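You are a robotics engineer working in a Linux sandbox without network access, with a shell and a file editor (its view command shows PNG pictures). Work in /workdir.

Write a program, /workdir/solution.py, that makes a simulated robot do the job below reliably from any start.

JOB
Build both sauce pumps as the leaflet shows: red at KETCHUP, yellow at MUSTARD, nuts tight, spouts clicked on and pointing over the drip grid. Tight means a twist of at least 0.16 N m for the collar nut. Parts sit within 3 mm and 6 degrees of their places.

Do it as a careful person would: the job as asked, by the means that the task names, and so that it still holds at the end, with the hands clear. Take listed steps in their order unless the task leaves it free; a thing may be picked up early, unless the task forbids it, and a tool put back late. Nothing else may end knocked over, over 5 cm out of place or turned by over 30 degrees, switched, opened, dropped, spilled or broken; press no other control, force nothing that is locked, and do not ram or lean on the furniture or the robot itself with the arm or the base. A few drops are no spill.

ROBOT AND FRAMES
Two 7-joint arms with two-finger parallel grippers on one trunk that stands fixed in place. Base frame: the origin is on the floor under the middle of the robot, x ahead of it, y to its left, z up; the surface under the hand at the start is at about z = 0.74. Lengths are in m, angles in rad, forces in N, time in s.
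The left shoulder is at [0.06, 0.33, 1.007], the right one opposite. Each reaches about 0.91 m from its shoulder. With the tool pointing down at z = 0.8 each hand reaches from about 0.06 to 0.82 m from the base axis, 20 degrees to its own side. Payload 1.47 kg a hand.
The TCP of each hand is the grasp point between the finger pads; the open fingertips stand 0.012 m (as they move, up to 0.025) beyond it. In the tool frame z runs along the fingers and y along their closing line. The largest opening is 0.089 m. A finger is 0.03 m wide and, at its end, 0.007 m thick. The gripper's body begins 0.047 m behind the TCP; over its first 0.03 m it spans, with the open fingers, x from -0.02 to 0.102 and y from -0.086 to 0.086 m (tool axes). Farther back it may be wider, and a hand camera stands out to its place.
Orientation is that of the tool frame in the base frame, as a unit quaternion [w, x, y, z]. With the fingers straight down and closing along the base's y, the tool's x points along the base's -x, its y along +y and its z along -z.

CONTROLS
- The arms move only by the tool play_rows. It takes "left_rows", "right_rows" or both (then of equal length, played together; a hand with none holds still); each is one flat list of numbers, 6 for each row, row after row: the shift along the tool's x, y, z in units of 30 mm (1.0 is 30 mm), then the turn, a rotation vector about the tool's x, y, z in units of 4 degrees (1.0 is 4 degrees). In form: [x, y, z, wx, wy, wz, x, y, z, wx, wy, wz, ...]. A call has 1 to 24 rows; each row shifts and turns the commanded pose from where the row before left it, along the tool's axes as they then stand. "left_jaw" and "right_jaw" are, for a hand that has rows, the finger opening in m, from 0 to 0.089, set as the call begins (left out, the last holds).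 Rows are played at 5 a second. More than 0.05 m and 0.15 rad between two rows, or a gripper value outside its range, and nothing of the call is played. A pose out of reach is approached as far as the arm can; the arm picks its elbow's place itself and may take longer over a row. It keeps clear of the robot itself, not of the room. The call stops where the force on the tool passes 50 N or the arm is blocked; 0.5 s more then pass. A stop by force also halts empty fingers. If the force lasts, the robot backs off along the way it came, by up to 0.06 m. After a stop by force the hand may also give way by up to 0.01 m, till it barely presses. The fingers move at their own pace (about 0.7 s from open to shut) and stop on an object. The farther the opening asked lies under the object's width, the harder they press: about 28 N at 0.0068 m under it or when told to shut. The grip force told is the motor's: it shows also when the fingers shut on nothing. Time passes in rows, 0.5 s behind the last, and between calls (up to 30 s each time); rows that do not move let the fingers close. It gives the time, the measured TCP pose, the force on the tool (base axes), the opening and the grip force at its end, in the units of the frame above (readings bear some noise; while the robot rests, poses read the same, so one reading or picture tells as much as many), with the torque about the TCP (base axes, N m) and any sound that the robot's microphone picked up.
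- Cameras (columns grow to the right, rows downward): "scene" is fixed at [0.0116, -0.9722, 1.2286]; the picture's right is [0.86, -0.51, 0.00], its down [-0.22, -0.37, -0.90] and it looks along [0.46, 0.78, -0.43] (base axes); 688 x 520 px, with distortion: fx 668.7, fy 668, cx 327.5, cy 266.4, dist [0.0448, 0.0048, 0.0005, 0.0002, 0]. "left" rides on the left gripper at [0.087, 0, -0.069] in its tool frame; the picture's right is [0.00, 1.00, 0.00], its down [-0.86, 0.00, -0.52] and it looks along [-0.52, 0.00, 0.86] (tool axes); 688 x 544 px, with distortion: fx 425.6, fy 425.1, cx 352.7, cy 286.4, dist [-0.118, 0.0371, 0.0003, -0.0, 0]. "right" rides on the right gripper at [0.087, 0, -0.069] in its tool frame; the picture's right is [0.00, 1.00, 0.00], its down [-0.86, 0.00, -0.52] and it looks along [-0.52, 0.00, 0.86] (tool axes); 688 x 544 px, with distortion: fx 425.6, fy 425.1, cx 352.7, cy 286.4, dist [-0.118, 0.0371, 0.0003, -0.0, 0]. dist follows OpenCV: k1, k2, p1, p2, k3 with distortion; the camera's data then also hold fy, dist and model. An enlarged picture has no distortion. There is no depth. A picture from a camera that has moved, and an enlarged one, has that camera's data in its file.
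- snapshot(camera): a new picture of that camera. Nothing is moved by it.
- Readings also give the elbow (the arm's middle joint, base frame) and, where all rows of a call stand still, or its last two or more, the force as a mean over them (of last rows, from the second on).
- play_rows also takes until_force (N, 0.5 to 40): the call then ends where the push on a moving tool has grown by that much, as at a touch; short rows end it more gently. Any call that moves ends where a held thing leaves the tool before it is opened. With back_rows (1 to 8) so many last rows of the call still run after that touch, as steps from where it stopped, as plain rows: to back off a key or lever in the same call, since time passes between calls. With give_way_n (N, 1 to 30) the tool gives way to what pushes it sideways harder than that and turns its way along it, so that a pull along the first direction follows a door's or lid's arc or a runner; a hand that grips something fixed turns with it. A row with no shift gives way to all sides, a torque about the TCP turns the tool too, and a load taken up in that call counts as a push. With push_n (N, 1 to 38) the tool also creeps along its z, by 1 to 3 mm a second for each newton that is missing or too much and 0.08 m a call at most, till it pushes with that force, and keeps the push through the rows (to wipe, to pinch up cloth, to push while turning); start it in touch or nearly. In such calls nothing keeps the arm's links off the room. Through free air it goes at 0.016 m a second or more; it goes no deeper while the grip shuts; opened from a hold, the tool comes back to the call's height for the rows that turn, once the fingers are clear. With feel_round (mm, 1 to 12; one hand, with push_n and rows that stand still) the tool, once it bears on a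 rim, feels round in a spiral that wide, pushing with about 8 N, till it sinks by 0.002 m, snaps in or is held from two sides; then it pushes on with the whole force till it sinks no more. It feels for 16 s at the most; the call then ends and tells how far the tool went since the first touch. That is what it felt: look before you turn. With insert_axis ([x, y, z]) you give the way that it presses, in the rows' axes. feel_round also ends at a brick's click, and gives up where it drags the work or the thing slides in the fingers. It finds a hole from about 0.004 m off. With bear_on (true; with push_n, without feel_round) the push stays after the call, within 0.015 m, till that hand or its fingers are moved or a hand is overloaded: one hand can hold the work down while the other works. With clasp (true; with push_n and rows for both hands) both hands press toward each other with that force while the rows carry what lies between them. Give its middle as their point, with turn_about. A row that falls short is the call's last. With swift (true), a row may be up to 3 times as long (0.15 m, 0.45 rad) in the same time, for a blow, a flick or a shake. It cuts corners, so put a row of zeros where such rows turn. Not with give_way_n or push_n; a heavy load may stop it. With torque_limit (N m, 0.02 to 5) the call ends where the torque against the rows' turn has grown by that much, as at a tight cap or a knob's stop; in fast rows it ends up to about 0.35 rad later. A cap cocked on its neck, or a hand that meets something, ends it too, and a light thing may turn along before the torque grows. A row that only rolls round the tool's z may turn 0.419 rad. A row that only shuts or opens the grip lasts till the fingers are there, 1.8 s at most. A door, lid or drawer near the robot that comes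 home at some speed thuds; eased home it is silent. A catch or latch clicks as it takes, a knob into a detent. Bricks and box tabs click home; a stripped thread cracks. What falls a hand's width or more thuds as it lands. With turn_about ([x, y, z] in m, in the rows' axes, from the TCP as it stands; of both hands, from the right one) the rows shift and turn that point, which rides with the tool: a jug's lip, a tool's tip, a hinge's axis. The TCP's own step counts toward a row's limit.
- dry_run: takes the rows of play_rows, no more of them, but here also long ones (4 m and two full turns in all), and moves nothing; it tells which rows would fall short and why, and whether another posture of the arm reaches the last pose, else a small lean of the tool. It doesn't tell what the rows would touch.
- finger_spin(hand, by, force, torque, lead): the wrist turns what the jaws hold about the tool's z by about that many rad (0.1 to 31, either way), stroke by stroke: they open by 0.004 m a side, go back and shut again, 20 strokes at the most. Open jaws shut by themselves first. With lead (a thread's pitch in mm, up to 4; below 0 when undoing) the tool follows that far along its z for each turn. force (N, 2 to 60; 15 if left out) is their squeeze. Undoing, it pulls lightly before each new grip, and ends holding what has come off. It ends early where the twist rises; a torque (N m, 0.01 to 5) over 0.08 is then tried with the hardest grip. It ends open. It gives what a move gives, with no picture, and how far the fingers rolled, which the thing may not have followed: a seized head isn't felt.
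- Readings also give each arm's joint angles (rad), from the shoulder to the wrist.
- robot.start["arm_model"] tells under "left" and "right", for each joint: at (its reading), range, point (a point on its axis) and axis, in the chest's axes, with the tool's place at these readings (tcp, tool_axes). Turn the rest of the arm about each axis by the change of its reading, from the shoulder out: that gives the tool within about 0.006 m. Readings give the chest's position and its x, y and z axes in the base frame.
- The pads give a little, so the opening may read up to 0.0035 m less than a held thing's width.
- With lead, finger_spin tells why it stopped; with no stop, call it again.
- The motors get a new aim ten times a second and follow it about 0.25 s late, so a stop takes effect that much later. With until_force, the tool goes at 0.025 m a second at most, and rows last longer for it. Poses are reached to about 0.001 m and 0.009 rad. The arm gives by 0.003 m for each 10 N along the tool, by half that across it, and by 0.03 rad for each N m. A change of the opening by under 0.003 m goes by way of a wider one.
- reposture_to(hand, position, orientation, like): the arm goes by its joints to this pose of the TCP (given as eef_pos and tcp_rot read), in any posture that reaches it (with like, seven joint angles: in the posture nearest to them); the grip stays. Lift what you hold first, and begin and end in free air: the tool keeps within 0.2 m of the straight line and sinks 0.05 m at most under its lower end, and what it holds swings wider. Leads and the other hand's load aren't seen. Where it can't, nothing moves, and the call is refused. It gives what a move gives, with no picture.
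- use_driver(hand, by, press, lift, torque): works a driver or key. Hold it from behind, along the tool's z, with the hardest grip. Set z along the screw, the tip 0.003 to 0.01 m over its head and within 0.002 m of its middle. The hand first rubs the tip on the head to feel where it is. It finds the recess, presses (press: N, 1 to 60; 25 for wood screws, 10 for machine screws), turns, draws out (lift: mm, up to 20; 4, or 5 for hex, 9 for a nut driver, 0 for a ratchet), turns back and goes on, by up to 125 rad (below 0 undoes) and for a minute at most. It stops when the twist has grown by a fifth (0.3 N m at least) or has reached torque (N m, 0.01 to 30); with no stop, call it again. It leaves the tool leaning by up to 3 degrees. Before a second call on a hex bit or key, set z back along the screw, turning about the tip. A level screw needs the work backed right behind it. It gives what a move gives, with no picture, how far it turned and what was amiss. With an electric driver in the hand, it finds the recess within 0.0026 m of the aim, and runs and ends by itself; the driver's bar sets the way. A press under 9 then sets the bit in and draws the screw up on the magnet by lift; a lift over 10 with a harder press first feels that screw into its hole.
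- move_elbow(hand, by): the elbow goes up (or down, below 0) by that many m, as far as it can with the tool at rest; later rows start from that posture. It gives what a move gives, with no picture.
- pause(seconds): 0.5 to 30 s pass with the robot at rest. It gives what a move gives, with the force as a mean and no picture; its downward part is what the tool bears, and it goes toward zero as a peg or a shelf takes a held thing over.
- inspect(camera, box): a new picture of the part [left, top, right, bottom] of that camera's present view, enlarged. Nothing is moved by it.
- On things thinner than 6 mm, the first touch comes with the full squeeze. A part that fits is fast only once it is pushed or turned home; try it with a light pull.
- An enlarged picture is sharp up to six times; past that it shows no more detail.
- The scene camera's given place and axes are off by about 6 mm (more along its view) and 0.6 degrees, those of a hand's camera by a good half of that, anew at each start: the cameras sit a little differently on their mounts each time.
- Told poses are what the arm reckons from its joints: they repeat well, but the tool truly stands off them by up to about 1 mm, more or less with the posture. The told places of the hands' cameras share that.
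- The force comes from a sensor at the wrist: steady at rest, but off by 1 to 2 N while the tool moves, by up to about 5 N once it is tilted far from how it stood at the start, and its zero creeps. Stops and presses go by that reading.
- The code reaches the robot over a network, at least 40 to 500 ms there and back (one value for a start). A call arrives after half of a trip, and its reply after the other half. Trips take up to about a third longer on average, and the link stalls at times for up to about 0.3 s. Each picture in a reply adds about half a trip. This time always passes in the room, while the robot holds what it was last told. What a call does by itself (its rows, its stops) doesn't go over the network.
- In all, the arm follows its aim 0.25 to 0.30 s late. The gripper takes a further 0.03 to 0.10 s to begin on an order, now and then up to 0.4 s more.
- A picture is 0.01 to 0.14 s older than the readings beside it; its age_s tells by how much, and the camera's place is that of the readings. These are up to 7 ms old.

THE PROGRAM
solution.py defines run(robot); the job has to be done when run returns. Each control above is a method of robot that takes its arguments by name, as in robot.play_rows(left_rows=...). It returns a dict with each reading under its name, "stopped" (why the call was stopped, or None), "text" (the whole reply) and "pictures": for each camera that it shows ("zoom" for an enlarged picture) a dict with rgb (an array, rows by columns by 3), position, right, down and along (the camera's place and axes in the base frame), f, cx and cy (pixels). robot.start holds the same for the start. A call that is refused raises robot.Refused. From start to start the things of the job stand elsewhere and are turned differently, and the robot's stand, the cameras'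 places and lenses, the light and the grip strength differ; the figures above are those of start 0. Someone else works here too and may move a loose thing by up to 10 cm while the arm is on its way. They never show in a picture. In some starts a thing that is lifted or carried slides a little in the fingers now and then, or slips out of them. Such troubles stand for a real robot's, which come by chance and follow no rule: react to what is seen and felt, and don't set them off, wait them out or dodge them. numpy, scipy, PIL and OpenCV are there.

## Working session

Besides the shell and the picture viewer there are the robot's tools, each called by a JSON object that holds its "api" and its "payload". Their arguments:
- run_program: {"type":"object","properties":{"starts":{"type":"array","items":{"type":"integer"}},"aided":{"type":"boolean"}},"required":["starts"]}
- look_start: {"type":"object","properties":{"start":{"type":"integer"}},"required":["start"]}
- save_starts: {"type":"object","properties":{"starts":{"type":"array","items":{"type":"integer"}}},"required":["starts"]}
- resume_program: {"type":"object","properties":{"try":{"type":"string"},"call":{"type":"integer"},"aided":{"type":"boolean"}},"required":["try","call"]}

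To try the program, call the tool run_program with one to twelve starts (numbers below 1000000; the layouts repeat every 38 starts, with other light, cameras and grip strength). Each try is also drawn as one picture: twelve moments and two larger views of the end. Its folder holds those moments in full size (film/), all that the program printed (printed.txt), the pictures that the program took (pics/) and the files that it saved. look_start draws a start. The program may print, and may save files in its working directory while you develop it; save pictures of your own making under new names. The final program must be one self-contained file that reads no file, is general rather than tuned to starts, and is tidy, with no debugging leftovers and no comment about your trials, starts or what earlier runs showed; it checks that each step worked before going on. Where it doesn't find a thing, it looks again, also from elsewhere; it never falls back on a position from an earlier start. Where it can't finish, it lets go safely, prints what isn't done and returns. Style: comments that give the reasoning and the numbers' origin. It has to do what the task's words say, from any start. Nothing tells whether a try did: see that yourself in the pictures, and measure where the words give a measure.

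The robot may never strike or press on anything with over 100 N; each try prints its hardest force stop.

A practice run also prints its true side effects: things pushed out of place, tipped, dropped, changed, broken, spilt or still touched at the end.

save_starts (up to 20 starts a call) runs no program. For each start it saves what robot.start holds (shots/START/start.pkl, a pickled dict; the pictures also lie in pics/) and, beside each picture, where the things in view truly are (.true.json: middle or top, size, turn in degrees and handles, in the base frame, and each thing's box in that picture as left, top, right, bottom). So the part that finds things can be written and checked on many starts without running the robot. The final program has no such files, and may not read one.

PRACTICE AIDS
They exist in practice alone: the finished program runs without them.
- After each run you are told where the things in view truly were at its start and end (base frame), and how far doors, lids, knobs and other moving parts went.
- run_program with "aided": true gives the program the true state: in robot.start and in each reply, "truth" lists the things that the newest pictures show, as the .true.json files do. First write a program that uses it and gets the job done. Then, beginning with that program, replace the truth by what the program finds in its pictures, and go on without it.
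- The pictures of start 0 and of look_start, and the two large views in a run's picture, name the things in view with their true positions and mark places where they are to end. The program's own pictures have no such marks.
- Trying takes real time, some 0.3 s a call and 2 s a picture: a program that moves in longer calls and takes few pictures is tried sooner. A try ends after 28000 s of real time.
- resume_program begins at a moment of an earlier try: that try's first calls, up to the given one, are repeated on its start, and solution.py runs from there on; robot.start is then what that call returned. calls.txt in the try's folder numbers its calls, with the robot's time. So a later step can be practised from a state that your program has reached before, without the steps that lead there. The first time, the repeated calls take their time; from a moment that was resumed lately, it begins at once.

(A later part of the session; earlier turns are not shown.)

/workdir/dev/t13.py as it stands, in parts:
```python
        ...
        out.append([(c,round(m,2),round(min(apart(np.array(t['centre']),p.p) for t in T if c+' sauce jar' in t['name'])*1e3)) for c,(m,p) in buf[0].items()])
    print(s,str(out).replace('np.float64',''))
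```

```bash
cd /workdir; grep -v '^    c' runs/023_start9/log.txt | sed 's/np.float64//g; s/  */ /g' | cut -c1-230 | head -90
```

```text
leaflet 144 121 [780.1 -205.8 740.0 y3.5 t0.0] 1.7 [[11.0, 13.0, 118.0, 121.0], [-116.0, -116.0, 211.0, 228.0], [22.0, 23.0, 201.0, 207.0]]
jars {'yellow': ((0.7948157597032167), [626.7 -492.5 742.0 y0.0 t0.0])}
calibrated right [626.7 -492.5 744.0 y0.0 t0.0] [ 1.33 -0.6 3.32 1.46 2.24 8.33] 1.0
leaflet 234 189 [782.7 -157.4 740.0 y2.9 t0.0] 1.75 [[8.0, 11.0, 110.0, 117.0], [-166.0, -165.0, 195.0, 203.0], [20.0, 21.0, 195.0, 203.0]]
jars {'red': ((0.8389099473592572), [608.0 213.0 742.0 y0.0 t0.0])}
calibrated left [608.0 213.0 744.0 y0.0 t0.0] [-0.93 -1.26 0.53 -1.43 3.11 0.92] 0.99
leaflet 238 192 [782.4 -155.4 740.0 y2.8 t0.0] 1.74 [[7.0, 8.0, 110.0, 117.0], [-168.0, -167.0, 192.0, 200.0], [20.0, 20.0, 195.0, 203.0]]
 tray 0.67/0.89 0.68/0.86 0.00/0.53 0.00/0.49
found tray [521.1 -432.9 740.0 y-90.7 t0.0] 
found tray [503.5 153.0 740.0 y-90.9 t0.0] 
 stand 0.83/0.70 0.62/0.42 0.32/0.33
found stand [456.1 -136.9 740.0 y-152.0 t0.0] TRUTH [ 0.9 -1.1 0.2] y-152 t0
 grid 0.93/0.67 0.82/0.59 0.00/0.34
found grid [396.7 -433.2 744.0 y90.2 t0.0] TRUTH [ 1.3 -1.8 1. ] y-90 t0
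 jar 0.99/0.87 0.98/0.87 0.00/0.25
found yellow jar [624.2 -492.9 744.0 y-0.0 t0.0] TRUTH [ 0.8 -2.1 0. ] y-90 t0
found red jar [609.4 211.2 744.0 y-0.0 t0.0] TRUTH [ 0.6 -1.2 0. ] y-91 t0
 lid 0.99/0.89 0.99/0.86 0.37/0.36 0.33/0.35
found lid [607.7 91.2 744.0 y-0.0 t0.0] TRUTH [ 0.3 -1.2 0. ] y-91 t0
found lid [624.0 -372.8 744.0 y-0.0 t0.0] TRUTH [ 1. -2.2 0. ] y-90 t0
 spout 0.81/0.90 0.72/0.87 0.45/0.37 0.41/0.39
found red spout [389.4 133.5 744.0 y-47.7 t0.0] 
found yellow spout [463.6 -411.0 744.0 y90.0 t0.0] 
 nut 0.96/0.82 0.95/0.78 0.00/0.46 0.00/0.43
found nut [531.5 -654.8 740.0 y-0.0 t0.0] TRUTH [-53.5 991.8 -0.5] y-168 t0
found nut [477.5 337.9 740.0 y0.0 t0.0] TRUTH [ 0.5 -0.9 -0.5] y-168 t0
 plunger 0.91/0.67 0.86/0.70
found red plunger [513.9 179.2 744.0 y0.0 t0.0] TRUTH [ 0.1 -1.2 0. ] y-91 t0
found yellow plunger [529.0 -460.2 744.0 y0.0 t0.0] TRUTH [ 1. -1.8 -0. ] y-90 t0
 ring 0.99/0.83 0.98/0.82
found ring [547.2 371.1 740.0 y-0.0 t0.0] TRUTH [ 172.8 -653.1 0. ] y-97 t0
found ring [718.4 -279.5 740.0 y-0.0 t0.0] TRUTH [ 1.6 -2.5 0. ] y-97 t0
 cylinder 0.74/0.83 0.72/0.72 0.31/0.38 0.00/0.29
found cylinder [515.0 237.4 744.0 y0.0 t0.0] TRUTH [-0. -1.4 -0. ] y-91 t0
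found cylinder [735.4 -388.3 740.0 y0.0 t0.0] TRUTH [ 1.6 -1.7 -0. ] y98 t0
 spring 0.89/0.57 0.79/0.56 0.44/0.62 0.42/0.43
found spring [358.7 258.3 744.0 y0.0 t0.0] TRUTH [ 0.3 -0.3 0.5] y36 t0
found spring [727.4 -149.5 740.0 y0.0 t0.0] TRUTH [ 0.6 -1.5 0.5] y-10 t0
 ball 0.70/0.48 0.62/0.38 0.58/0.27 0.52/0.26
found ball [664.1 -41.0 740.0 y-4.3 t0.0] TRUTH [ 1.9 -2. -0. ] y-94 t0
found ball [441.0 -584.0 740.0 y0.4 t0.0] TRUTH [ 1. -3. 0.] y-138 t0
labels -147
STEP grid red c78 cpu 35
ROUTE grid [396.7 -433.2 744.0 y90.2 t0.0] right [0.0 0.0 33.9 y90.0 t0.0] cost 0.34 opening 0.035
 measure grid c82 share 0.88 dark [398.1 -434.0 744.0 y90.4 t0.0] moved [ 1.4 -0.8 -0. ] TRUTH [-0.1 -1. 1. ] y-90 t0
 gauge grid c90 share 0.68 foot [-0.3 -0.7 0. ] grip [-0.3 -0.7 0. ] turn [-0. -0.1 0.1] fit TRUTH [ 0.2 -1.1 1.1] y-90 t0 dead TRUTH [-0.1 -0.5 1.1] y-90 t0
 measure stand c96 share 0.71 any [456.0 -136.9 740.0 y-151.8 t0.0] moved [-0.2 -0. 0. ] TRUTH [ 1. -1.1 0.2] y-152 t0
 gauge grid c99 share 0.85 foot [ 0.6 -0.4 0.4] grip [ 0.5 -0.4 0.4] turn [-0. 0.2 0.2] fit TRUTH [ 1.3 -0.8 1.8] y28 t0 dead TRUTH [ 0.7 -0.5 1.4] y28 t0
 above [427.9 -84.2 815.7 y28.3 t0.5] TRUTH [ 0.1 -0.8 1.3] y28 t0
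 depth left -0.1
 measure grid c108 share 0.69 dark [427.5 -83.1 748.0 y28.1 t0.0] moved [-0.8 0.9 -0. ] TRUTH [ 1.5 -1.9 1. ] y28 t0
 seat True [-0.4 1.4 -0. ] 179.9
STEP jar red c109 cpu 36
ROUTE red jar [609.4 211.2 744.0 y-0.0 t0.0] left [0.0 -45.0 103.1 y0.0 t0.0] cost 0.03 opening 0.03
 measure red jar c114 share 1.00 red [609.1 210.8 744.0 y-0.0 t0.0] moved [-0.2 -0.4 0. ] TRUTH [ 0.9 -0.8 -0. ] y-91 t0
 gauge red jar c122 share 0.90 foot [-2.6 -0.5 1.1] grip [-2. 0.2 1.5] turn [ 0.5 -0.4 -0.1] fit TRUTH [ 0.8 -3. 1.1] y-89 t0 dead TRUTH [-1.4 -2.3 0. ] y-89 t0
 measure stand c129 share 0.88 any [457.0 -137.3 740.0 y-151.8 t0.0] moved [ 1. -0.3 0. ] TRUTH [ 0. -0.7 0.2] y-152 t0
 gauge red jar c132 share 0.87 foot [-2.3 -0.4 1.4] grip [-1.8 0.1 1.7] turn [ 0.3 -0.4 -0. ] fit TRUTH [-0.5 -2.4 0.9] y-136 t0 dead TRUTH [-1.3 -0.6 -0.5] y-136 t0
 above [524.1 -135.8 815.9 y-62.1 t0.3] TRUTH [-1. -2.4 1.1] y-136 t1
 depth left -0.2
 measure red jar c141 share 1.00 red [523.5 -136.3 748.0 y-61.6 t0.0] moved [-1.7 -0.1 0. ] TRUTH [ 0.5 -0.7 -0. ] y-137 t0
 seat True [-0.5 -0.9 0. ] 90.3
STEP jar yellow c142 cpu 40
ROUTE yellow jar [624.2 -492.9 744.0 y-0.0 t0.0] right [0.0 45.0 103.1 y0.0 t0.0] cost 0.01 opening 0.03
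 measure yellow jar c146 share 0.99 yellow [624.7 -493.6 744.0 y-0.0 t0.0] moved [ 0.5 -0.6 0. ] TRUTH [ 0.3 -1.4 0. ] y-90 t0
 gauge yellow jar c154 share 0.85 foot [-1.6 -0.4 1.1] grip [-1. -1.1 1.5] turn [-0.5 -0.4 0. ] fit TRUTH [ 1.6 -0.8 1.1] y-90 t0 dead TRUTH [ 0.6 0.3 -0. ] y-90 t0
 measure stand c161 share 0.84 any [456.1 -136.8 740.0 y-151.9 t0.0] moved [-0.8 0.4 0. ] TRUTH [ 0.9 -1.2 0.2] y-152 t0
 gauge yellow jar c164 share 0.62 foot [-0.1 -1. 2.3] grip [-0.6 -0.8 2.1] turn [ 0.1 0.3 -0. ] fit TRUTH [0.4 0.9 1.6] y-47 t0 dead TRUTH [-0.4 1.5 -0.6] y-47 t0
 above [417.4 -191.5 816.0 y28.1 t0.4] TRUTH [0.3 0.5 2. ] y-47 t1
 depth left -1.3
 measure yellow jar c173 share 0.99 yellow [417.6 -190.6 748.0 y28.1 t0.0] moved [-0.3 1.4 0. ] TRUTH [ 0.4 -0.4 -0. ] y-48 t0
 seat True [0.3 1. 0. ] 180.0
STEP lid red c174 cpu 42
ROUTE lid [624.0 -372.8 744.0 y-0.0 t0.0] right [0.0 0.0 35.6 y0.0 t0.0] cost 0.07 opening 0.058
 measure lid c177 share 0.64 pale [624.6 -373.2 744.0 y-0.0 t0.0] moved [ 0.5 -0.5 -0. ] TRUTH [ 0.4 -1.8 0. ] y-90 t0
 gauge lid c185 share 0.40 foot [ 0.3 -0.4 -0.1] grip [ 0.4 -0.3 -0.1] turn [ 0.6 -0.2 -0. ] fit TRUTH [-0.4 -1.9 -0.1] y-90 t0 dead TRUTH [-0.2 -1.4 -0. ] y-90 t0
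 measure red jar c190 share 0.87 red [522.5 -136.2 748.0 y-61.6 t0.0] moved [-1. 0.1 -0. ] TRUTH [ 1.5 -0.8 -0. ] y-137 t0
 gauge lid c193 share 0.44 foot [-0.1 -0.4 0. ] grip [-0.1 -0.3 0. ] turn [ 0.3 -0. 0. ] fit TRUTH [-0.3 -0.5 0.1] y-92 t0 dead TRUTH [-0.5 -0.3 0.1] y-92 t0
 above [523.1 -136.4 858.5 y27.7 t0.4] TRUTH [-0.2 -0.6 -0.5] y-92 t0
 depth left 0.3
 measure lid c202 share 0.71 pale [522.6 -135.9 841.0 y27.7 t0.0] moved [-0.8 0.3 0. ] TRUTH [ 0.4 -1.1 -0. ] y-92 t0
 seat True [0.2 0.3 0. ] 179.6
STEP lid yellow c203 cpu 43
ROUTE lid [607.7 91.2 744.0 y-0.0 t0.0] left [0.0 0.0 35.6 y0.0 t0.0] cost 0.02 opening 0.058
 measure lid c207 share 0.72 pale [607.9 90.7 744.0 y-0.0 t0.0] moved [ 0.3 -0.5 -0. ] TRUTH [ 0.1 -0.7 0. ] y-91 t0
 gauge lid c215 share 0.61 foot [-0.2 0.3 0. ] grip [-0.1 0.2 0. ] turn [-0.2 -0.2 0. ] fit TRUTH [ 0.5 -1.1 0. ] y-91 t0 dead TRUTH [ 0.3 -1.2 0. ] y-91 t0
 measure yellow jar c221 share 0.84 yellow [418.2 -190.6 748.0 y28.1 t0.0] moved [0.6 0. 0. ] TRUTH [-0.2 -0.4 -0. ] y-48 t0
 gauge lid c224 share 0.63 foot [ 0.6 0.2 -0.3] grip [ 0.6 0.2 -0.3] turn [-0.2 0.1 0. ] fit TRUTH [-0.6 -0.7 -0.7] y-123 t0 dead TRUTH [-0.5 -1.4 -0.4] y-123 t0
 above [418.4 -190.9 858.0 y-62.3 t0.3] TRUTH [-0.5 -1.1 -0. ] y-123 t0
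 depth left 0.1
```

```bash
cd /workdir; wc -l src/*.py; cat dev/mk.sh; cat src/a_base.py src/b_shapes.py
```

```text
  129 src/a_base.py
  164 src/b_shapes.py
  171 src/c_vision.py
  105 src/d_plan.py
  219 src/e_bench.py
  183 src/f_hand.py
  152 src/g_planner.py
  195 src/h_work.py
  385 src/i_job.py
 1703 total
#!/bin/bash
# mk.sh [resume-state-path] | final
cd /workdir
if [ "$1" = final ]; then cat src/*.py | grep -v '#DBG$' > solution.py
else cat src/*.py > solution.py; [ -n "$1" ] && sed -i "s|^RESUME = None|RESUME = '/workdir/$1'|" solution.py; fi
python3 -m py_compile solution.py && wc -l solution.py
"""Builds the two sauce pumps in the leaflet's order.

The hand cameras survey the table and are calibrated on a jar.  Every part is then
measured from close by, gripped where the hand has room, measured again in the fingers
and lowered onto its measured seat under a force guard.  A last look checks the seat.
Lengths are in metres, save in the tables of shapes and grips, which are in millimetres.
"""
from collections import namedtuple
from copy import copy
from itertools import product

import cv2
import numpy as np
from scipy.fft import fft2, ifft2
from scipy.ndimage import gaussian_filter1d
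from scipy.optimize import least_squares
from scipy.spatial.transform import Rotation
import pickle, time, traceback  #DBG
LOG = open('log.txt', 'w')  #DBG
np.set_printoptions(precision=4, suppress=True, linewidth=220)  #DBG
def log(*a): print(*a, file=LOG, flush=True)  #DBG
CALLS, TRUTH, SHOTS = [0], [], []  #DBG
def trace(H, control, arguments, r):  #DBG
    CALLS[0] += 1  #DBG
    if 'truth' in r: TRUTH[:] = r['truth']  #DBG
    more = [l[:110] for l in r['text'].split('\n') if l and not l.startswith(('left_', 'right_', 'chest', 't:')) and 'joints allow' not in l and 'picture' not in l]  #DBG
    opts = {k: (len(v) // 6 if k.endswith('rows') else np.round(v, 4).tolist()) for k, v in arguments.items() if k not in ('hand', 'position', 'orientation', 'like', 'camera', 'box', 'seconds', 'insert_axis')}  #DBG
    if control not in ('pause', 'snapshot', 'inspect') or more: log(f"    c{CALLS[0]} {r['t']:.1f} {H.side[0]} {control[:4]}", ' '.join(f"{k.split('_')[-1]}={v}" for k, v in opts.items()), H.pose, f'w{H.width*1e3:.1f} f', H.force.round(1), f'mz{H.moment[2]:.2f} q3={H.joints[2]:.1f} q7={H.joints[6]:.1f}', *more)  #DBG
def keep(H, view, picture):  #DBG
    view.number = CALLS[0]; SHOTS.append(dict(call=CALLS[0], side=H.side, mount=H.mount.copy(), tool=(H.pose.p, H.pose.R, H.width), truth=list(TRUTH)))  #DBG
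    pickle.dump(SHOTS, open('shots.pkl', 'wb'))  #DBG
def note(**k):  #DBG
    SHOTS[-1].update({a: (b.p, b.R) if isinstance(b, Pose) else b for a, b in k.items()}); pickle.dump(SHOTS, open('shots.pkl', 'wb'))  #DBG
def versus(thing, pose=None):  #DBG
    pose = pose or thing.pose; c = pose @ ((thing.shape.corners.min(0) + thing.shape.corners.max(0)) / 2)  #DBG
    T = [t for t in TRUTH if {'lid': 'pump lid', 'ring': 'portion'}.get(thing.kind, thing.kind) in t['name']]  #DBG
    if not T: return ''  #DBG
    t = min(T, key=lambda t: np.linalg.norm(t['centre'] - c))  #DBG
    return f"TRUTH {((t['centre'] - c) * 1e3).round(1)} y{t['yaw']:.0f} t{t.get('tilt', 0):.0f}"  #DBG

MM = 0.001
UP = np.array([0.0, 0.0, 1.0])
TABLE = 0.740               # the table's top, from the task
TRAY_FLOOR = TABLE + 0.004  # the trays are 4 mm thick


class Setback(Exception):
    """A step did not work; the hand is free to try it again."""


# ---------------------------------------------------------------- geometry

def turn(vector):
    return cv2.Rodrigues(np.asarray(vector, float))[0]


def rotvec(R):
    return Rotation.from_matrix(R).as_rotvec()


def wrap(angle):
    return (angle + np.pi) % (2 * np.pi) - np.pi


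def unit(v):
    return v / (np.linalg.norm(v, axis=-1, keepdims=True) + 1e-12)


def level(angle):
    """The horizontal unit vector (or vectors) of a compass angle."""
    return np.stack([np.cos(angle), np.sin(angle), np.zeros_like(angle)], -1)


def compass(v):
    return np.arctan2(v[1], v[0])


def apart(a, b):
    """Distance as seen from above."""
    return np.linalg.norm((a - b)[..., :2], axis=-1)


def lattice(xs, ys, zs):
    return np.stack(np.meshgrid(xs, ys, zs, indexing='ij'), -1).reshape(-1, 3)


def spread(half, step):
    """Evenly spaced numbers from -half to half, 0 among them."""
    n = int(np.ceil(half / step))
    return np.arange(-n, n + 1) * step


def aim(heading, tilt=0.0):
    """Tool axes with the camera's side toward heading and the fingers leaning that way by
    tilt.  The closing line stays level, so the pads stay upright at any tilt."""
    c, s = np.cos(tilt), np.sin(tilt)
    return turn(heading * UP) @ np.array([[c, 0, s], [0, -1, 0], [s, 0, -c]])


class Pose:
    """Position p and axes R of a frame.  pose @ x maps a pose or points out of that frame."""

    def __init__(self, p=(0, 0, 0), R=np.eye(3)):
        self.p, self.R = np.array(p, float), R

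    def __matmul__(self, other):
        if isinstance(other, Pose):
            return Pose(self @ other.p, self.R @ other.R)
        return np.asarray(other) @ self.R.T + self.p

    def inverse(self):
        return Pose(-self.R.T @ self.p, self.R.T)

    def shifted(self, by):
        return Pose(self.p + by, self.R)

    def at_height(self, z):
        return Pose([self.p[0], self.p[1], z], self.R)

    def turned(self, vector, about):
        R = turn(vector)
        return Pose(about + R @ (self.p - about), R @ self.R)

    @property
    def yaw(self):
        return compass(self.R[:, 0])

    def __repr__(self): return f'[{self.p[0]*1e3:.1f} {self.p[1]*1e3:.1f} {self.p[2]*1e3:.1f} y{np.degrees(self.yaw):.1f} t{np.degrees(np.arccos(min(1,abs(self.R[2,2])))):.1f}]'  #DBG


# ---------------------------------------------------------------- shapes

class Solid:
    """A block, or a drum about its own z, given by its middle's pose and its half sizes."""

    def __init__(self, pose, half, is_round):
        self.pose, self.half, self.is_round = pose, np.array(half, float), is_round

    def corners(self, margin=0.0):
        a, b, c = self.half + margin
        if not self.is_round:
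            return self.pose @ lattice([-a, a], [-b, b], [-c, c])
        rim = a * level(np.arange(16) * np.pi / 8)
        return self.pose @ np.r_[rim - c * UP, rim + c * UP]

    def cloud(self):
        """Points on its surface, about 12 mm apart."""
        points = lattice(*[np.linspace(-h, h, int(h / 0.006) + 2) for h in self.half])
        points = points[(np.abs(points) >= self.half - 1e-9).any(1)]
        if self.is_round:
            points[:, :2] *= self.half[0] / np.maximum(np.hypot(points[:, :1], points[:, 1:2]), self.half[0])
        return self.pose @ points

    def hides(self, points, eye):
        """Whether the lines of sight cross the solid, shrunk so that it spares its own edges."""
        P = self.pose.inverse() @ points
        d = self.pose.inverse() @ eye - P + 1e-12
        half = self.half - 0.0005
        ends = np.sort([(-half - P) / d, (half - P) / d], axis=0)
        first, last = np.maximum(ends[0].max(1), 0), ends[1].min(1)
        if self.is_round:
            dd, pd, pp = ((u[:, :2] * v[:, :2]).sum(1) for u, v in ((d, d), (P, d), (P, P)))
            root = np.sqrt(np.maximum(pd * pd - dd * (pp - half[0] ** 2), 0))
            first, last = np.maximum(first, (-pd - root) / dd), np.minimum(last, (-pd + root) / dd)
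        return first < last

    def flanks(self, eye):
        """The two lines along which a drum's side meets its background."""
        r, _, c = self.half
        local = self.pose.inverse() @ eye
        opening = np.arccos(r / max(np.hypot(local[0], local[1]), r))
        feet = r * level(compass(local) + np.array([-opening, opening]))
        return np.concatenate([line(self.pose @ (f - c * UP) / MM, self.pose @ (f + c * UP) / MM) for f in feet])


def drum(radius, low, high, x=0.0, y=0.0):
    middle = np.array([x, y, (low + high) / 2])
    return Solid(Pose(middle * MM), np.array([radius, radius, (high - low) / 2]) * MM, True)


def block(xs, ys, zs):
    spans = np.array([xs, ys, zs]) * MM
    return Solid(Pose(spans.mean(1)), np.ptp(spans, axis=1) / 2, False)


def pipe(radius, start, end, height):
    """A drum that lies along x."""
    middle = np.array([(start + end) / 2, 0, height]) * MM
    return Solid(Pose(middle, turn([0, np.pi / 2, 0])), np.array([radius, radius, (end - start) / 2]) * MM, True)


# An edge is an array of rows [point, direction], about 1.2 mm apart on small parts.

def line(a, b):
    a, b = np.array(a) * MM, np.array(b) * MM
    n = int(np.clip(np.linalg.norm(b - a) / 0.0015, 3, 50))
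    return np.c_[a + np.outer((np.arange(n) + 0.5) / n, b - a), np.tile(unit(b - a), (n, 1))]


def circle(radius, height, x=0.0, y=0.0):
    n = int(np.clip(2 * np.pi * radius / 1.2, 32, 120))
    out = level(np.arange(n) * 2 * np.pi / n)
    return np.c_[(radius * out + [x, y, height]) * MM, np.cross(UP, out)]


def frame(xs, ys, height, corner=0.0):
    """A level rectangle, less its rounded corners."""
    (x0, x1), (y0, y1) = xs, ys
    return np.concatenate([line((x0 + corner, y, height), (x1 - corner, y, height)) for y in ys]
                          + [line((x, y0 + corner, height), (x, y1 - corner, height)) for x in xs])


class Shape:
    """A thing in its own frame: origin under the middle of its foot, z up when it stands.
    flanks are the drums whose sides show as edges; colour is what the points of skin show."""

    def __init__(self, solids, edges, flanks=(), colour=None, skin=()):
        self.solids, self.edges, self.flanks = solids, edges, flanks
        self.colour, self.skin = colour, skin
        self.corners = np.concatenate([s.corners() for s in solids])
        self.height = self.corners[:, 2].max()
        self.radius = solids[0].half[0] if solids[0].is_round else solids[0].half[:2].min()

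    def visible(self, rows, eye):
        return rows[~np.any([s.hides(rows[:, :3], eye) for s in self.solids], axis=0)]

    def outline(self, pose, eye):
        """The edges that show from the eye, in the base frame."""
        eye = pose.inverse() @ eye
        rows = self.visible(np.concatenate(self.edges + [s.flanks(eye) for s in self.flanks]), eye)
        return np.c_[pose @ rows[:, :3], rows[:, 3:] @ pose.R.T]


class MirrorBall(Shape):
    def outline(self, pose, eye):
        """Its rim is faint, as it mirrors the table; the mirrored horizon is its strong edge."""
        middle = pose @ (self.radius * UP)
        sight = unit(eye - middle)
        round_about = level(np.arange(40) * np.pi / 20)
        rim = unit(round_about - np.outer(round_about @ sight, sight))
        horizon = unit(round_about + sight)
        return np.concatenate([np.c_[middle + self.radius * n, unit(np.roll(n, -1, 0) - np.roll(n, 1, 0))]
                               for n in (rim, horizon)])


# Sizes were measured in enlarged pictures and by the gripper's opening.
WELL_X, WELL_Y, RECESS_Y = 60, 30, -59.5  # in the stand, whose front is toward its -y
SPOUT_TUBE = pipe(4.3, 15, 84, 20)


def tray(side):
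    """A tray with its row of holders, which runs either way (side 1 or -1), or bare (0)."""
    holders = [(19.5, 16, 85), (15.5, 16, 28), (7.3, 16, -30), (7.6, 11, -85)] if side else []
    rims = ([block((-130, 130), (k * 166.5, k * 170), (0, 14.5)) for k in (-1, 1)]
            + [block((k * 126.5, k * 130), (-170, 170), (0, 14.5)) for k in (-1, 1)]
            + [drum(9, 0, 14.5, x, y) for x in (-128, 128) for y in (-168, 168)])  # the rounded corners
    return Shape(rims + [drum(r, 4, h, side * x, 10) for r, h, x in holders],
                 [frame((-129.7, 129.7), (-169.2, 169.2), 14, 18)] + [circle(r, h, side * x, 10)[::3] for r, h, x in holders],
                 colour='teal', skin=[frame((-120, 120), (-160, 160), 4)])


SHAPES = {
    'tray': tray(0),
    'stand': Shape([block((-122, 122), (-30, 92), (0, 65.6)), block((-122, 122), (-92, -30), (0, 8)),
                    block((-90, 90), (-92, -89), (8, 14.5))]
                   + [block((k * 87, k * 90), (-92, -30), (8, 14.5)) for k in (-1, 1)],
                   [circle(47.5, 65.6, -WELL_X, WELL_Y), circle(47.5, 65.6, WELL_X, WELL_Y),
                    frame((-122, 122), (-30, 92), 65.6), frame((-122, 122), (-92, 92), 8),
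                    frame((-87, 87), (-89, 0), 14.5), frame((-90, 90), (-92, 0), 14.5)]),
    'grid': Shape([block((-85, 85), (-27.5, 27.5), (0, 16))],
                  [frame((-84.7, 84.7), (-27.3, 27.3), 18, 6), frame((-82.3, 82.3), (-24.6, 24.6), 18, 4)]
                  + [line((x + side, -20, 16), (x + side, 20, 16)) for x in np.arange(-5, 6) * 14 for side in (-1.6, 1.6)],
                  colour='dark', skin=[frame((-70, 70), (-15, 15), 16)]),
    'jar': Shape([drum(46.4, 0, 100)], [circle(46.45, 100), circle(43.85, 100)], [drum(46.5, 5, 98)],
                 'sauce', [circle(45.1, 100), circle(46.4, 70)]),
    'lid': Shape([drum(47.5, 7, 10), drum(22.8, 10, 22), drum(42, 0, 7)],
                 [circle(47.4, 10), circle(22.3, 22), circle(16.8, 22)], colour='pale', skin=[circle(36, 10)]),
    'cylinder': Shape([drum(21, 93, 98), drum(15, 0, 93), drum(15.5, 98, 112)],
                      [circle(15, 112), circle(13.2, 112), circle(20.6, 98), circle(15.1, 0.5)], [drum(15.2, 2, 93)],
                      'pale', [circle(18.5, 98), circle(15, 50)]),
    'ball': MirrorBall([drum(8, 0, 16)], [], colour='mirror', skin=[circle(3, 16)]),
    'spring': Shape([drum(11.3, 0, 53)], [circle(11.3, 53), circle(9.7, 53), circle(11.3, 1)], [drum(11.2, 2, 52)]),
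    'plunger': Shape([drum(12, 0, 14), drum(6, 14, 100)],
                     [circle(4.8, 100), circle(6, 98.6), circle(6, 88), circle(12, 14)], [drum(6, 16, 98)],
                     'sauce', [circle(2.5, 100), circle(6, 94), circle(9.5, 14)]),
    'nut': Shape([drum(22, 0, 19)], [circle(21.5, 19), circle(7.3, 19), circle(21.9, 0.3)], colour='dark',
                 skin=[circle(14, 19), circle(22, 10)]),
    'ring': Shape([drum(11, 0, 14)], [circle(10.7, 14), circle(6.6, 14), circle(10.9, 0.3)], [drum(10.9, 1, 13)],
                  'blue', [circle(8.8, 14), circle(11, 7)]),
    'spout': Shape([drum(17, 0, 28), SPOUT_TUBE], [circle(15, 28), circle(17, 26), circle(17, 0.3)],
                   [drum(17, 1, 25), SPOUT_TUBE], 'sauce', [circle(9, 28), circle(17, 13)]),
}
```

```bash
cd /workdir; cat src/c_vision.py src/d_plan.py
```

```text
# ---------------------------------------------------------------- pictures

CAMERA = np.array([0.087, 0.0, -0.069])  # the hand camera's place in the tool frame
CAMERA_TILT = 0.545                      # the tool's tilt at which that camera looks straight down


def fingertip(width):
    """How far the fingertips stand beyond the TCP: they swing on 55 mm links, from 12 mm
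    when open to 25 mm when shut."""
    return np.sqrt(0.055 ** 2 - (width / 2 - 0.0089) ** 2) - 0.0296


def finger_solids(width):
    """Both fingers in the tool frame; each thickens in steps from its 7 mm tip."""
    tip, half = fingertip(width) / MM, width / 2 / MM
    steps = ((0, 7, -12, 0), (0, 14, -42, -10), (0, 24, -60, -38), (5, 42, -75, -52))
    return [block((-15, 15), (side * (half + inner), side * (half + outer)), (tip + back, tip + front))
            for side in (-1, 1) for inner, outer, back, front in steps]


class View:
    """A picture with its camera.  mount corrects the camera's told pose, in its own axes."""

    def __init__(self, picture, mount):
        self.rgb = picture['rgb']
        # The table and the steel are grey, so their tint is the camera's colour cast.
        coarse = self.rgb[::8, ::8].reshape(-1, 3).astype(np.float32)
        grey = coarse[is_colour('pale', coarse) & (coarse.max(1) < 250)]
        self.balance = np.median(grey.mean(1, keepdims=True) / grey, axis=0) if len(grey) > 200 else 1.0
        self.told = Pose(picture['position'], np.c_[picture['right'], picture['down'], picture['along']])
        self.focal = np.array([picture['f'], picture.get('fy', picture['f'])])
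        self.centre = np.array([picture['cx'], picture['cy']])
        self.distortion = picture.get('dist', np.zeros(5))
        self.clear = np.full(self.rgb.shape[:2], 255, np.uint8)
        self.remount(mount)

    def remount(self, mount):
        self.camera = self.told @ Pose(mount[:3], turn(mount[3:]))
        self.eye = self.camera.p

    def cover(self, solids, pose, margin=0.002):
        """Leave out the pixels behind these solids."""
        for solid in solids:
            pixels = self.project(pose @ solid.corners(margin)).round().astype(np.int32)
            cv2.fillConvexPoly(self.clear, cv2.convexHull(pixels), 0)

    def project(self, points):
        local = (points - self.eye) @ self.camera.R
        depth = np.maximum(local[..., 2], 0.002)
        x, y = local[..., 0] / depth, local[..., 1] / depth
        r2 = np.minimum(x * x + y * y, 2.0)  # the lens model folds back far outside the picture
        k1, k2, p1, p2, _ = self.distortion
        gain = 1 + k1 * r2 + k2 * r2 * r2
        return np.stack([x * gain + 2 * p1 * x * y + p2 * (r2 + 2 * x * x),
                         y * gain + p1 * (r2 + 2 * y * y) + 2 * p2 * x * y], -1) * self.focal + self.centre

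    def rays(self, pixels):
        lens = np.array([[self.focal[0], 0, self.centre[0]], [0, self.focal[1], self.centre[1]], [0, 0, 1]])
        xy = cv2.undistortPoints(np.array(pixels, float)[:, None], lens, np.array(self.distortion, float))[:, 0]
        return unit(np.c_[xy, np.ones(len(xy))]) @ self.camera.R.T

    def sample(self, pixels):
        """Colours at a 2-d array of pixels, and whether they are in clear view."""
        pixels = pixels.astype(np.float32)
        return (cv2.remap(self.rgb, pixels, None, cv2.INTER_LINEAR).astype(np.float32),
                cv2.remap(self.clear, pixels, None, cv2.INTER_LINEAR) > 250)

    def colours(self, points):
        rgb, clear = self.sample(self.project(points)[None])
        return rgb[clear] * self.balance

    def pixel(self, point):
        """A pixel's size at that point."""
        return np.linalg.norm(point - self.eye) / self.focal[0]

    def across(self, edges):
        """Pixels of the edges' points, and the unit vectors across the edges there."""
        pixels = self.project(edges[:, :3])
        along = unit(self.project(edges[:, :3] + 1e-4 * edges[:, 3:]) - pixels)
        return pixels, np.c_[-along[:, 1], along[:, 0]]


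def is_colour(name, rgb):
    """Classes wide enough for the cameras' colour casts and exposures."""
    if rgb.size == 0:
        return np.zeros(rgb.shape[:-1], bool)
    hsv = cv2.cvtColor(rgb.reshape(1, -1, 3).astype(np.float32), cv2.COLOR_RGB2HSV)
    hue, strength, value = np.moveaxis(hsv.reshape(rgb.shape), -1, 0)
    red = ((hue < 12) | (hue > 340)) & (strength > 0.42)
    yellow = (hue > 35) & (hue < 65) & (strength > 0.45)
    teal = (hue > 145) & (hue < 205) & (strength > 0.18)
    return {'red': red, 'yellow': yellow, 'sauce': red | yellow, 'teal': teal,
            'blue': (hue > 205) & (hue < 245) & (strength > 0.4),
            'dark': (value < 125) & ((strength < 0.3) | (value < 45)),
            'pale': (value > 100) & (strength < 0.25) & ~teal,
            'mirror': (value > 60) & (strength < 0.45) & ~teal}[name]


def edge_field(rgb, clear):
    """Edge directions as doubled angles (two channels).  Every clear edge counts about 1,
    however strong; the grain, under 5 grey levels a pixel, counts little."""
    rgb = cv2.GaussianBlur(rgb, (0, 0), 0.7)
    down, right = cv2.Sobel(rgb, -1, 0, 1, scale=0.125), cv2.Sobel(rgb, -1, 1, 0, scale=0.125)
    dd, rr, dr = (cv2.transform(a * b, np.ones((1, 3))) for a, b in ((down, down), (right, right), (down, right)))
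    weight = cv2.erode(clear.astype(np.uint8), np.ones((5, 5), np.uint8)) / (dd + rr + 25)
    return np.stack([(dd - rr) * weight, 2 * dr * weight], -1)


def doubled(down, right):
    return np.stack([down * down - right * right, 2 * down * right], -1)


def scan(views, shape, poses, shifts, step):
    """Of all these poses, each with all these shifts, the one whose outline fits best."""
    scores = np.zeros((len(poses), len(shifts)))
    for view in views:
        scale = min(1.0, view.pixel(poses[0].p) / (0.7 * step))  # edges as broad as the step
        small = [cv2.resize(a, None, fx=scale, fy=scale, interpolation=cv2.INTER_AREA) for a in (view.rgb, view.clear)]
        field = edge_field(small[0].astype(np.float32), small[1] > 250)
        for score, pose in zip(scores, poses):
            edges = shape.outline(pose, view.eye)
            edges = edges[::len(edges) // 200 + 1]
            normal = view.across(edges)[1]
            pixels = (view.project(shifts[:, None] + edges[:, :3]) + 0.5) * scale - 0.5
            seen = cv2.remap(field, pixels.astype(np.float32), None, cv2.INTER_LINEAR)
            score += (seen * doubled(normal[:, 1], normal[:, 0])).sum(2).mean(1)
    i, j = np.unravel_index(scores.argmax(), scores.shape)
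    return poses[i].shifted(shifts[j])


def find_edges(view, edges, span):
    """Search span pixels to both sides of each edge point for the picture's own edge.
    Gives its pixels, the normals, where one was found, and where the view is clear."""
    pixels, normal = view.across(edges)
    steps = np.arange(-span - 2.5, span + 2.6, 0.5)
    along = np.c_[normal[:, 1], -normal[:, 0]]
    strips = [view.sample((pixels + side * along)[:, None] + steps[:, None] * normal[:, None]) for side in (-1, 0, 1)]
    clear = np.all([s[1] for s in strips], axis=(0, 2))
    slope = 2 * np.linalg.norm(gaussian_filter1d(np.mean([s[0] for s in strips], 0), 1.4, axis=1, order=1), axis=2)
    inner, at = slope[:, 1:-1], steps[1:-1]
    peak = (inner > slope[:, :-2]) & (inner >= slope[:, 2:]) & (np.abs(at) <= span) & (inner > 3.0)
    best = 1 + (peak * np.sqrt(inner) * np.exp(-(at / span) ** 2)).argmax(1)
    a, b, c = (slope[np.arange(len(slope)), best + k] for k in (-1, 0, 1))
    offset = np.clip(steps[best] + 0.25 * (a - c) / np.minimum(a - 2 * b + c, -1e-6), -span, span)
    return pixels + offset[:, None] * normal, normal, clear & peak.any(1), clear


def fit(views, shape, pose, leeway, pivot=None):
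    """Refine a pose until its outline lies on the pictures' edges.  leeway says how far it
    may well be off: three shifts and three turns, in the frame pivot.  Gives the pose and,
    for each view, the share of the outline that was found within a pixel."""
    pivot = pivot or Pose(pose.p)
    local, x, firmness = pivot.inverse() @ pose, np.zeros(6), 1 / (np.array(leeway) + 1e-7) ** 2
    for span in (4, 3, 2, 2, 2):
        normal_matrix, pull, shares = np.diag(firmness), -firmness * x, []
        for view in views:
            edges = shape.outline(pose, view.eye)
            found, normal, hit, clear = find_edges(view, edges, span)
            points = edges[:, :3]
            pixels = view.project(points)
            miss = ((found - pixels) * normal).sum(1)
            motions = list(pivot.R.T) + [np.cross(axis, points - pivot.p) for axis in pivot.R.T]
            J = np.stack([((view.project(points + 1e-5 * m) - pixels) * normal).sum(1) for m in motions], 1) / 1e-5
            weight = hit / (1 + (miss / (0.3 * span)) ** 2)
            normal_matrix, pull = normal_matrix + J.T @ (J * weight[:, None]), pull + J.T @ (weight * miss)
            shares.append((hit & (np.abs(miss) < 1)).sum() / max(clear.sum(), 0.5 * len(clear)))
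        x = x + np.linalg.solve(normal_matrix, pull)
        pose = pivot @ Pose(x[:3], turn(x[3:])) @ local
    return pose, np.array(shares)


class Plan:
    """Many pictures laid onto level planes and merged: only what lies in a plane comes out
    sharp there.  Rows run along x and columns along y, from the corner low to high."""

    def __init__(self, views, low, high, step):
        self.views, self.low, self.step = views, np.array(low[:2]), step
        self.size = [cv2.getOptimalDFTSize(int(n)) for n in (np.array(high[:2]) - self.low) / step]
        self.spectra = {}

    def point(self, cell, z=TABLE):
        return np.r_[self.low + np.array(cell) * self.step, z]

    def cell(self, points):
        return ((points[..., :2] - self.low) / self.step).round().astype(int)

    def merged(self, z):
        """The views' mean edge field in a plane; the steeper a view, the more it counts."""
        total, weights = np.zeros(self.size, np.complex64), np.full(self.size, 0.02, np.float32)
        for view in self.views:
            first = np.maximum(self.cell(view.eye - 0.33), 0)
            count = (np.minimum(self.cell(view.eye + 0.33), self.size) - first) // 4
            if count.min() < 2:
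                continue
            # Projecting every fourth cell and interpolating is as exact and much faster.
            xs, ys = (self.low[k] + (first[k] + 1.5 + 4 * np.arange(count[k])) * self.step for k in (0, 1))
            points = lattice(xs, ys, [z]).reshape(*count, 3)
            steep = np.exp(-(apart(points, view.eye) / 0.22) ** 2)
            fine = cv2.resize(np.dstack([view.project(points), steep]).astype(np.float32), None, fx=4, fy=4)
            rgb, clear = view.sample(fine[..., :2])
            window = np.s_[first[0]:first[0] + 4 * count[0], first[1]:first[1] + 4 * count[1]]
            total[window] += edge_field(rgb, clear).view(np.complex64)[..., 0] * fine[..., 2] * clear
            weights[window] += fine[..., 2] * clear
        return total / weights

    def spectrum(self, layer):
        """The Fourier transform of the merged edges in one of the planes, 4 mm apart."""
        if layer not in self.spectra:
            self.spectra[layer] = fft2(self.merged(TABLE + 0.002 + 0.004 * layer))
        return self.spectra[layer]

    def score(self, shape, pose):
        """For every cell, how well the shape's outline from above fits there, in that pose."""
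        edges = shape.outline(pose, pose.p + 0.45 * UP)
        edges = edges[np.abs(edges[:, 5]) < 0.7]
        cells = ((edges[:, :2] - pose.p[:2]) / self.step).round().astype(int)
        normals = doubled(edges[:, 4], -edges[:, 3]) @ [1, 1j]
        layers, total = ((edges[:, 2] - TABLE - 0.002) / 0.004).round(), 0
        for layer in np.unique(layers):
            template = np.zeros(self.size, np.complex64)
            np.add.at(template, tuple(cells[layers == layer].T), normals[layers == layer])
            total = total + self.spectrum(layer) * fft2(template).conj()
        return ifft2(total).real / len(edges)

    def peaks(self, score, count):
        """The cells of the highest local maxima."""
        cells = np.argwhere((score >= cv2.dilate(score, np.ones((15, 15), np.uint8))) & (score > 0.05))
        return cells[np.argsort(-score[tuple(cells.T)])[:count]]


def sight_jars(views):
    """Where single pictures show a jar of each colour best; good to about 8 mm."""
    shape, best = SHAPES['jar'], {}
    for view in views:
        plan = Plan([view], view.eye - 0.25, view.eye + 0.25, 0.0024)
        score = plan.score(shape, Pose([0, 0, TABLE + 0.002]))
        for cell in plan.peaks(score, 3):
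            pose = Pose(plan.point(cell, TABLE + 0.002))
            colour, merit = colour_of([view], shape, pose, 0.4), score[tuple(cell)] - apart(pose.p, view.eye)
            if colour and merit > best.get(colour, (0.1,))[0]:
                best[colour] = merit, pose
    log('jars', best)  #DBG
    return [pose for _, pose in best.values()]


def calibrate(near, far, jar):
    """The camera's true seat on the hand, from views of one jar.  The near views differ by
    a roll of the wrist alone; in the far ones the arm's own error of up to 1 mm is allowed for.
    Gives the mount and the share of the jar's outline that it explains in the near views."""
    shape, sightings = SHAPES['jar'], []
    for view in near + far:
        shifts = lattice(spread(0.014, 0.002), spread(0.014, 0.002), spread(0.012, 0.004))
        pose = scan([view], shape, [jar], shifts, 0.002)
        pose = scan([view], shape, [pose], lattice(*[spread(0.002, 0.0005)] * 2, spread(0.004, 0.001)), 0.0005)
        pose, share = fit([view], shape, pose, [0.01, 0.01, 0.005, 0, 0, 0])
        edges = shape.outline(pose, view.eye)
        found, normal, hit, _ = find_edges(view, edges, 1.5)
        if share[0] > 0.5:
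            sightings.append((view, edges[hit, :3] - pose.p + jar.p, found[hit], normal[hit]))
    if sum(s[0] in near for s in sightings) < len(near):
        return np.zeros(6), 0.0
    slack = np.repeat([0.00015 if s[0] in near else 0.0006 for s in sightings], 3)

    def misses(x):
        mount, foot, shifts = x[:6] * MM, np.r_[x[6:8], 0] * MM, x[8:] * MM
        out = []
        for (view, points, found, normal), shift in zip(sightings, shifts.reshape(-1, 3)):
            view.remount(mount)
            out.append(((view.project(points + foot + shift) - found) * normal).sum(1))
        return np.concatenate(out + [mount / 0.006, shifts / slack])  # 6 mm and 6 mrad, as told

    best = least_squares(misses, np.zeros(8 + len(slack)))
    count = sum(len(s[1]) for s in sightings if s[0] in near)
    return best.x[:6] * MM, np.mean(np.abs(best.fun[:count]) < 1) * (np.abs(best.x[8:8 + 3 * len(near)]).max() < 1)
```

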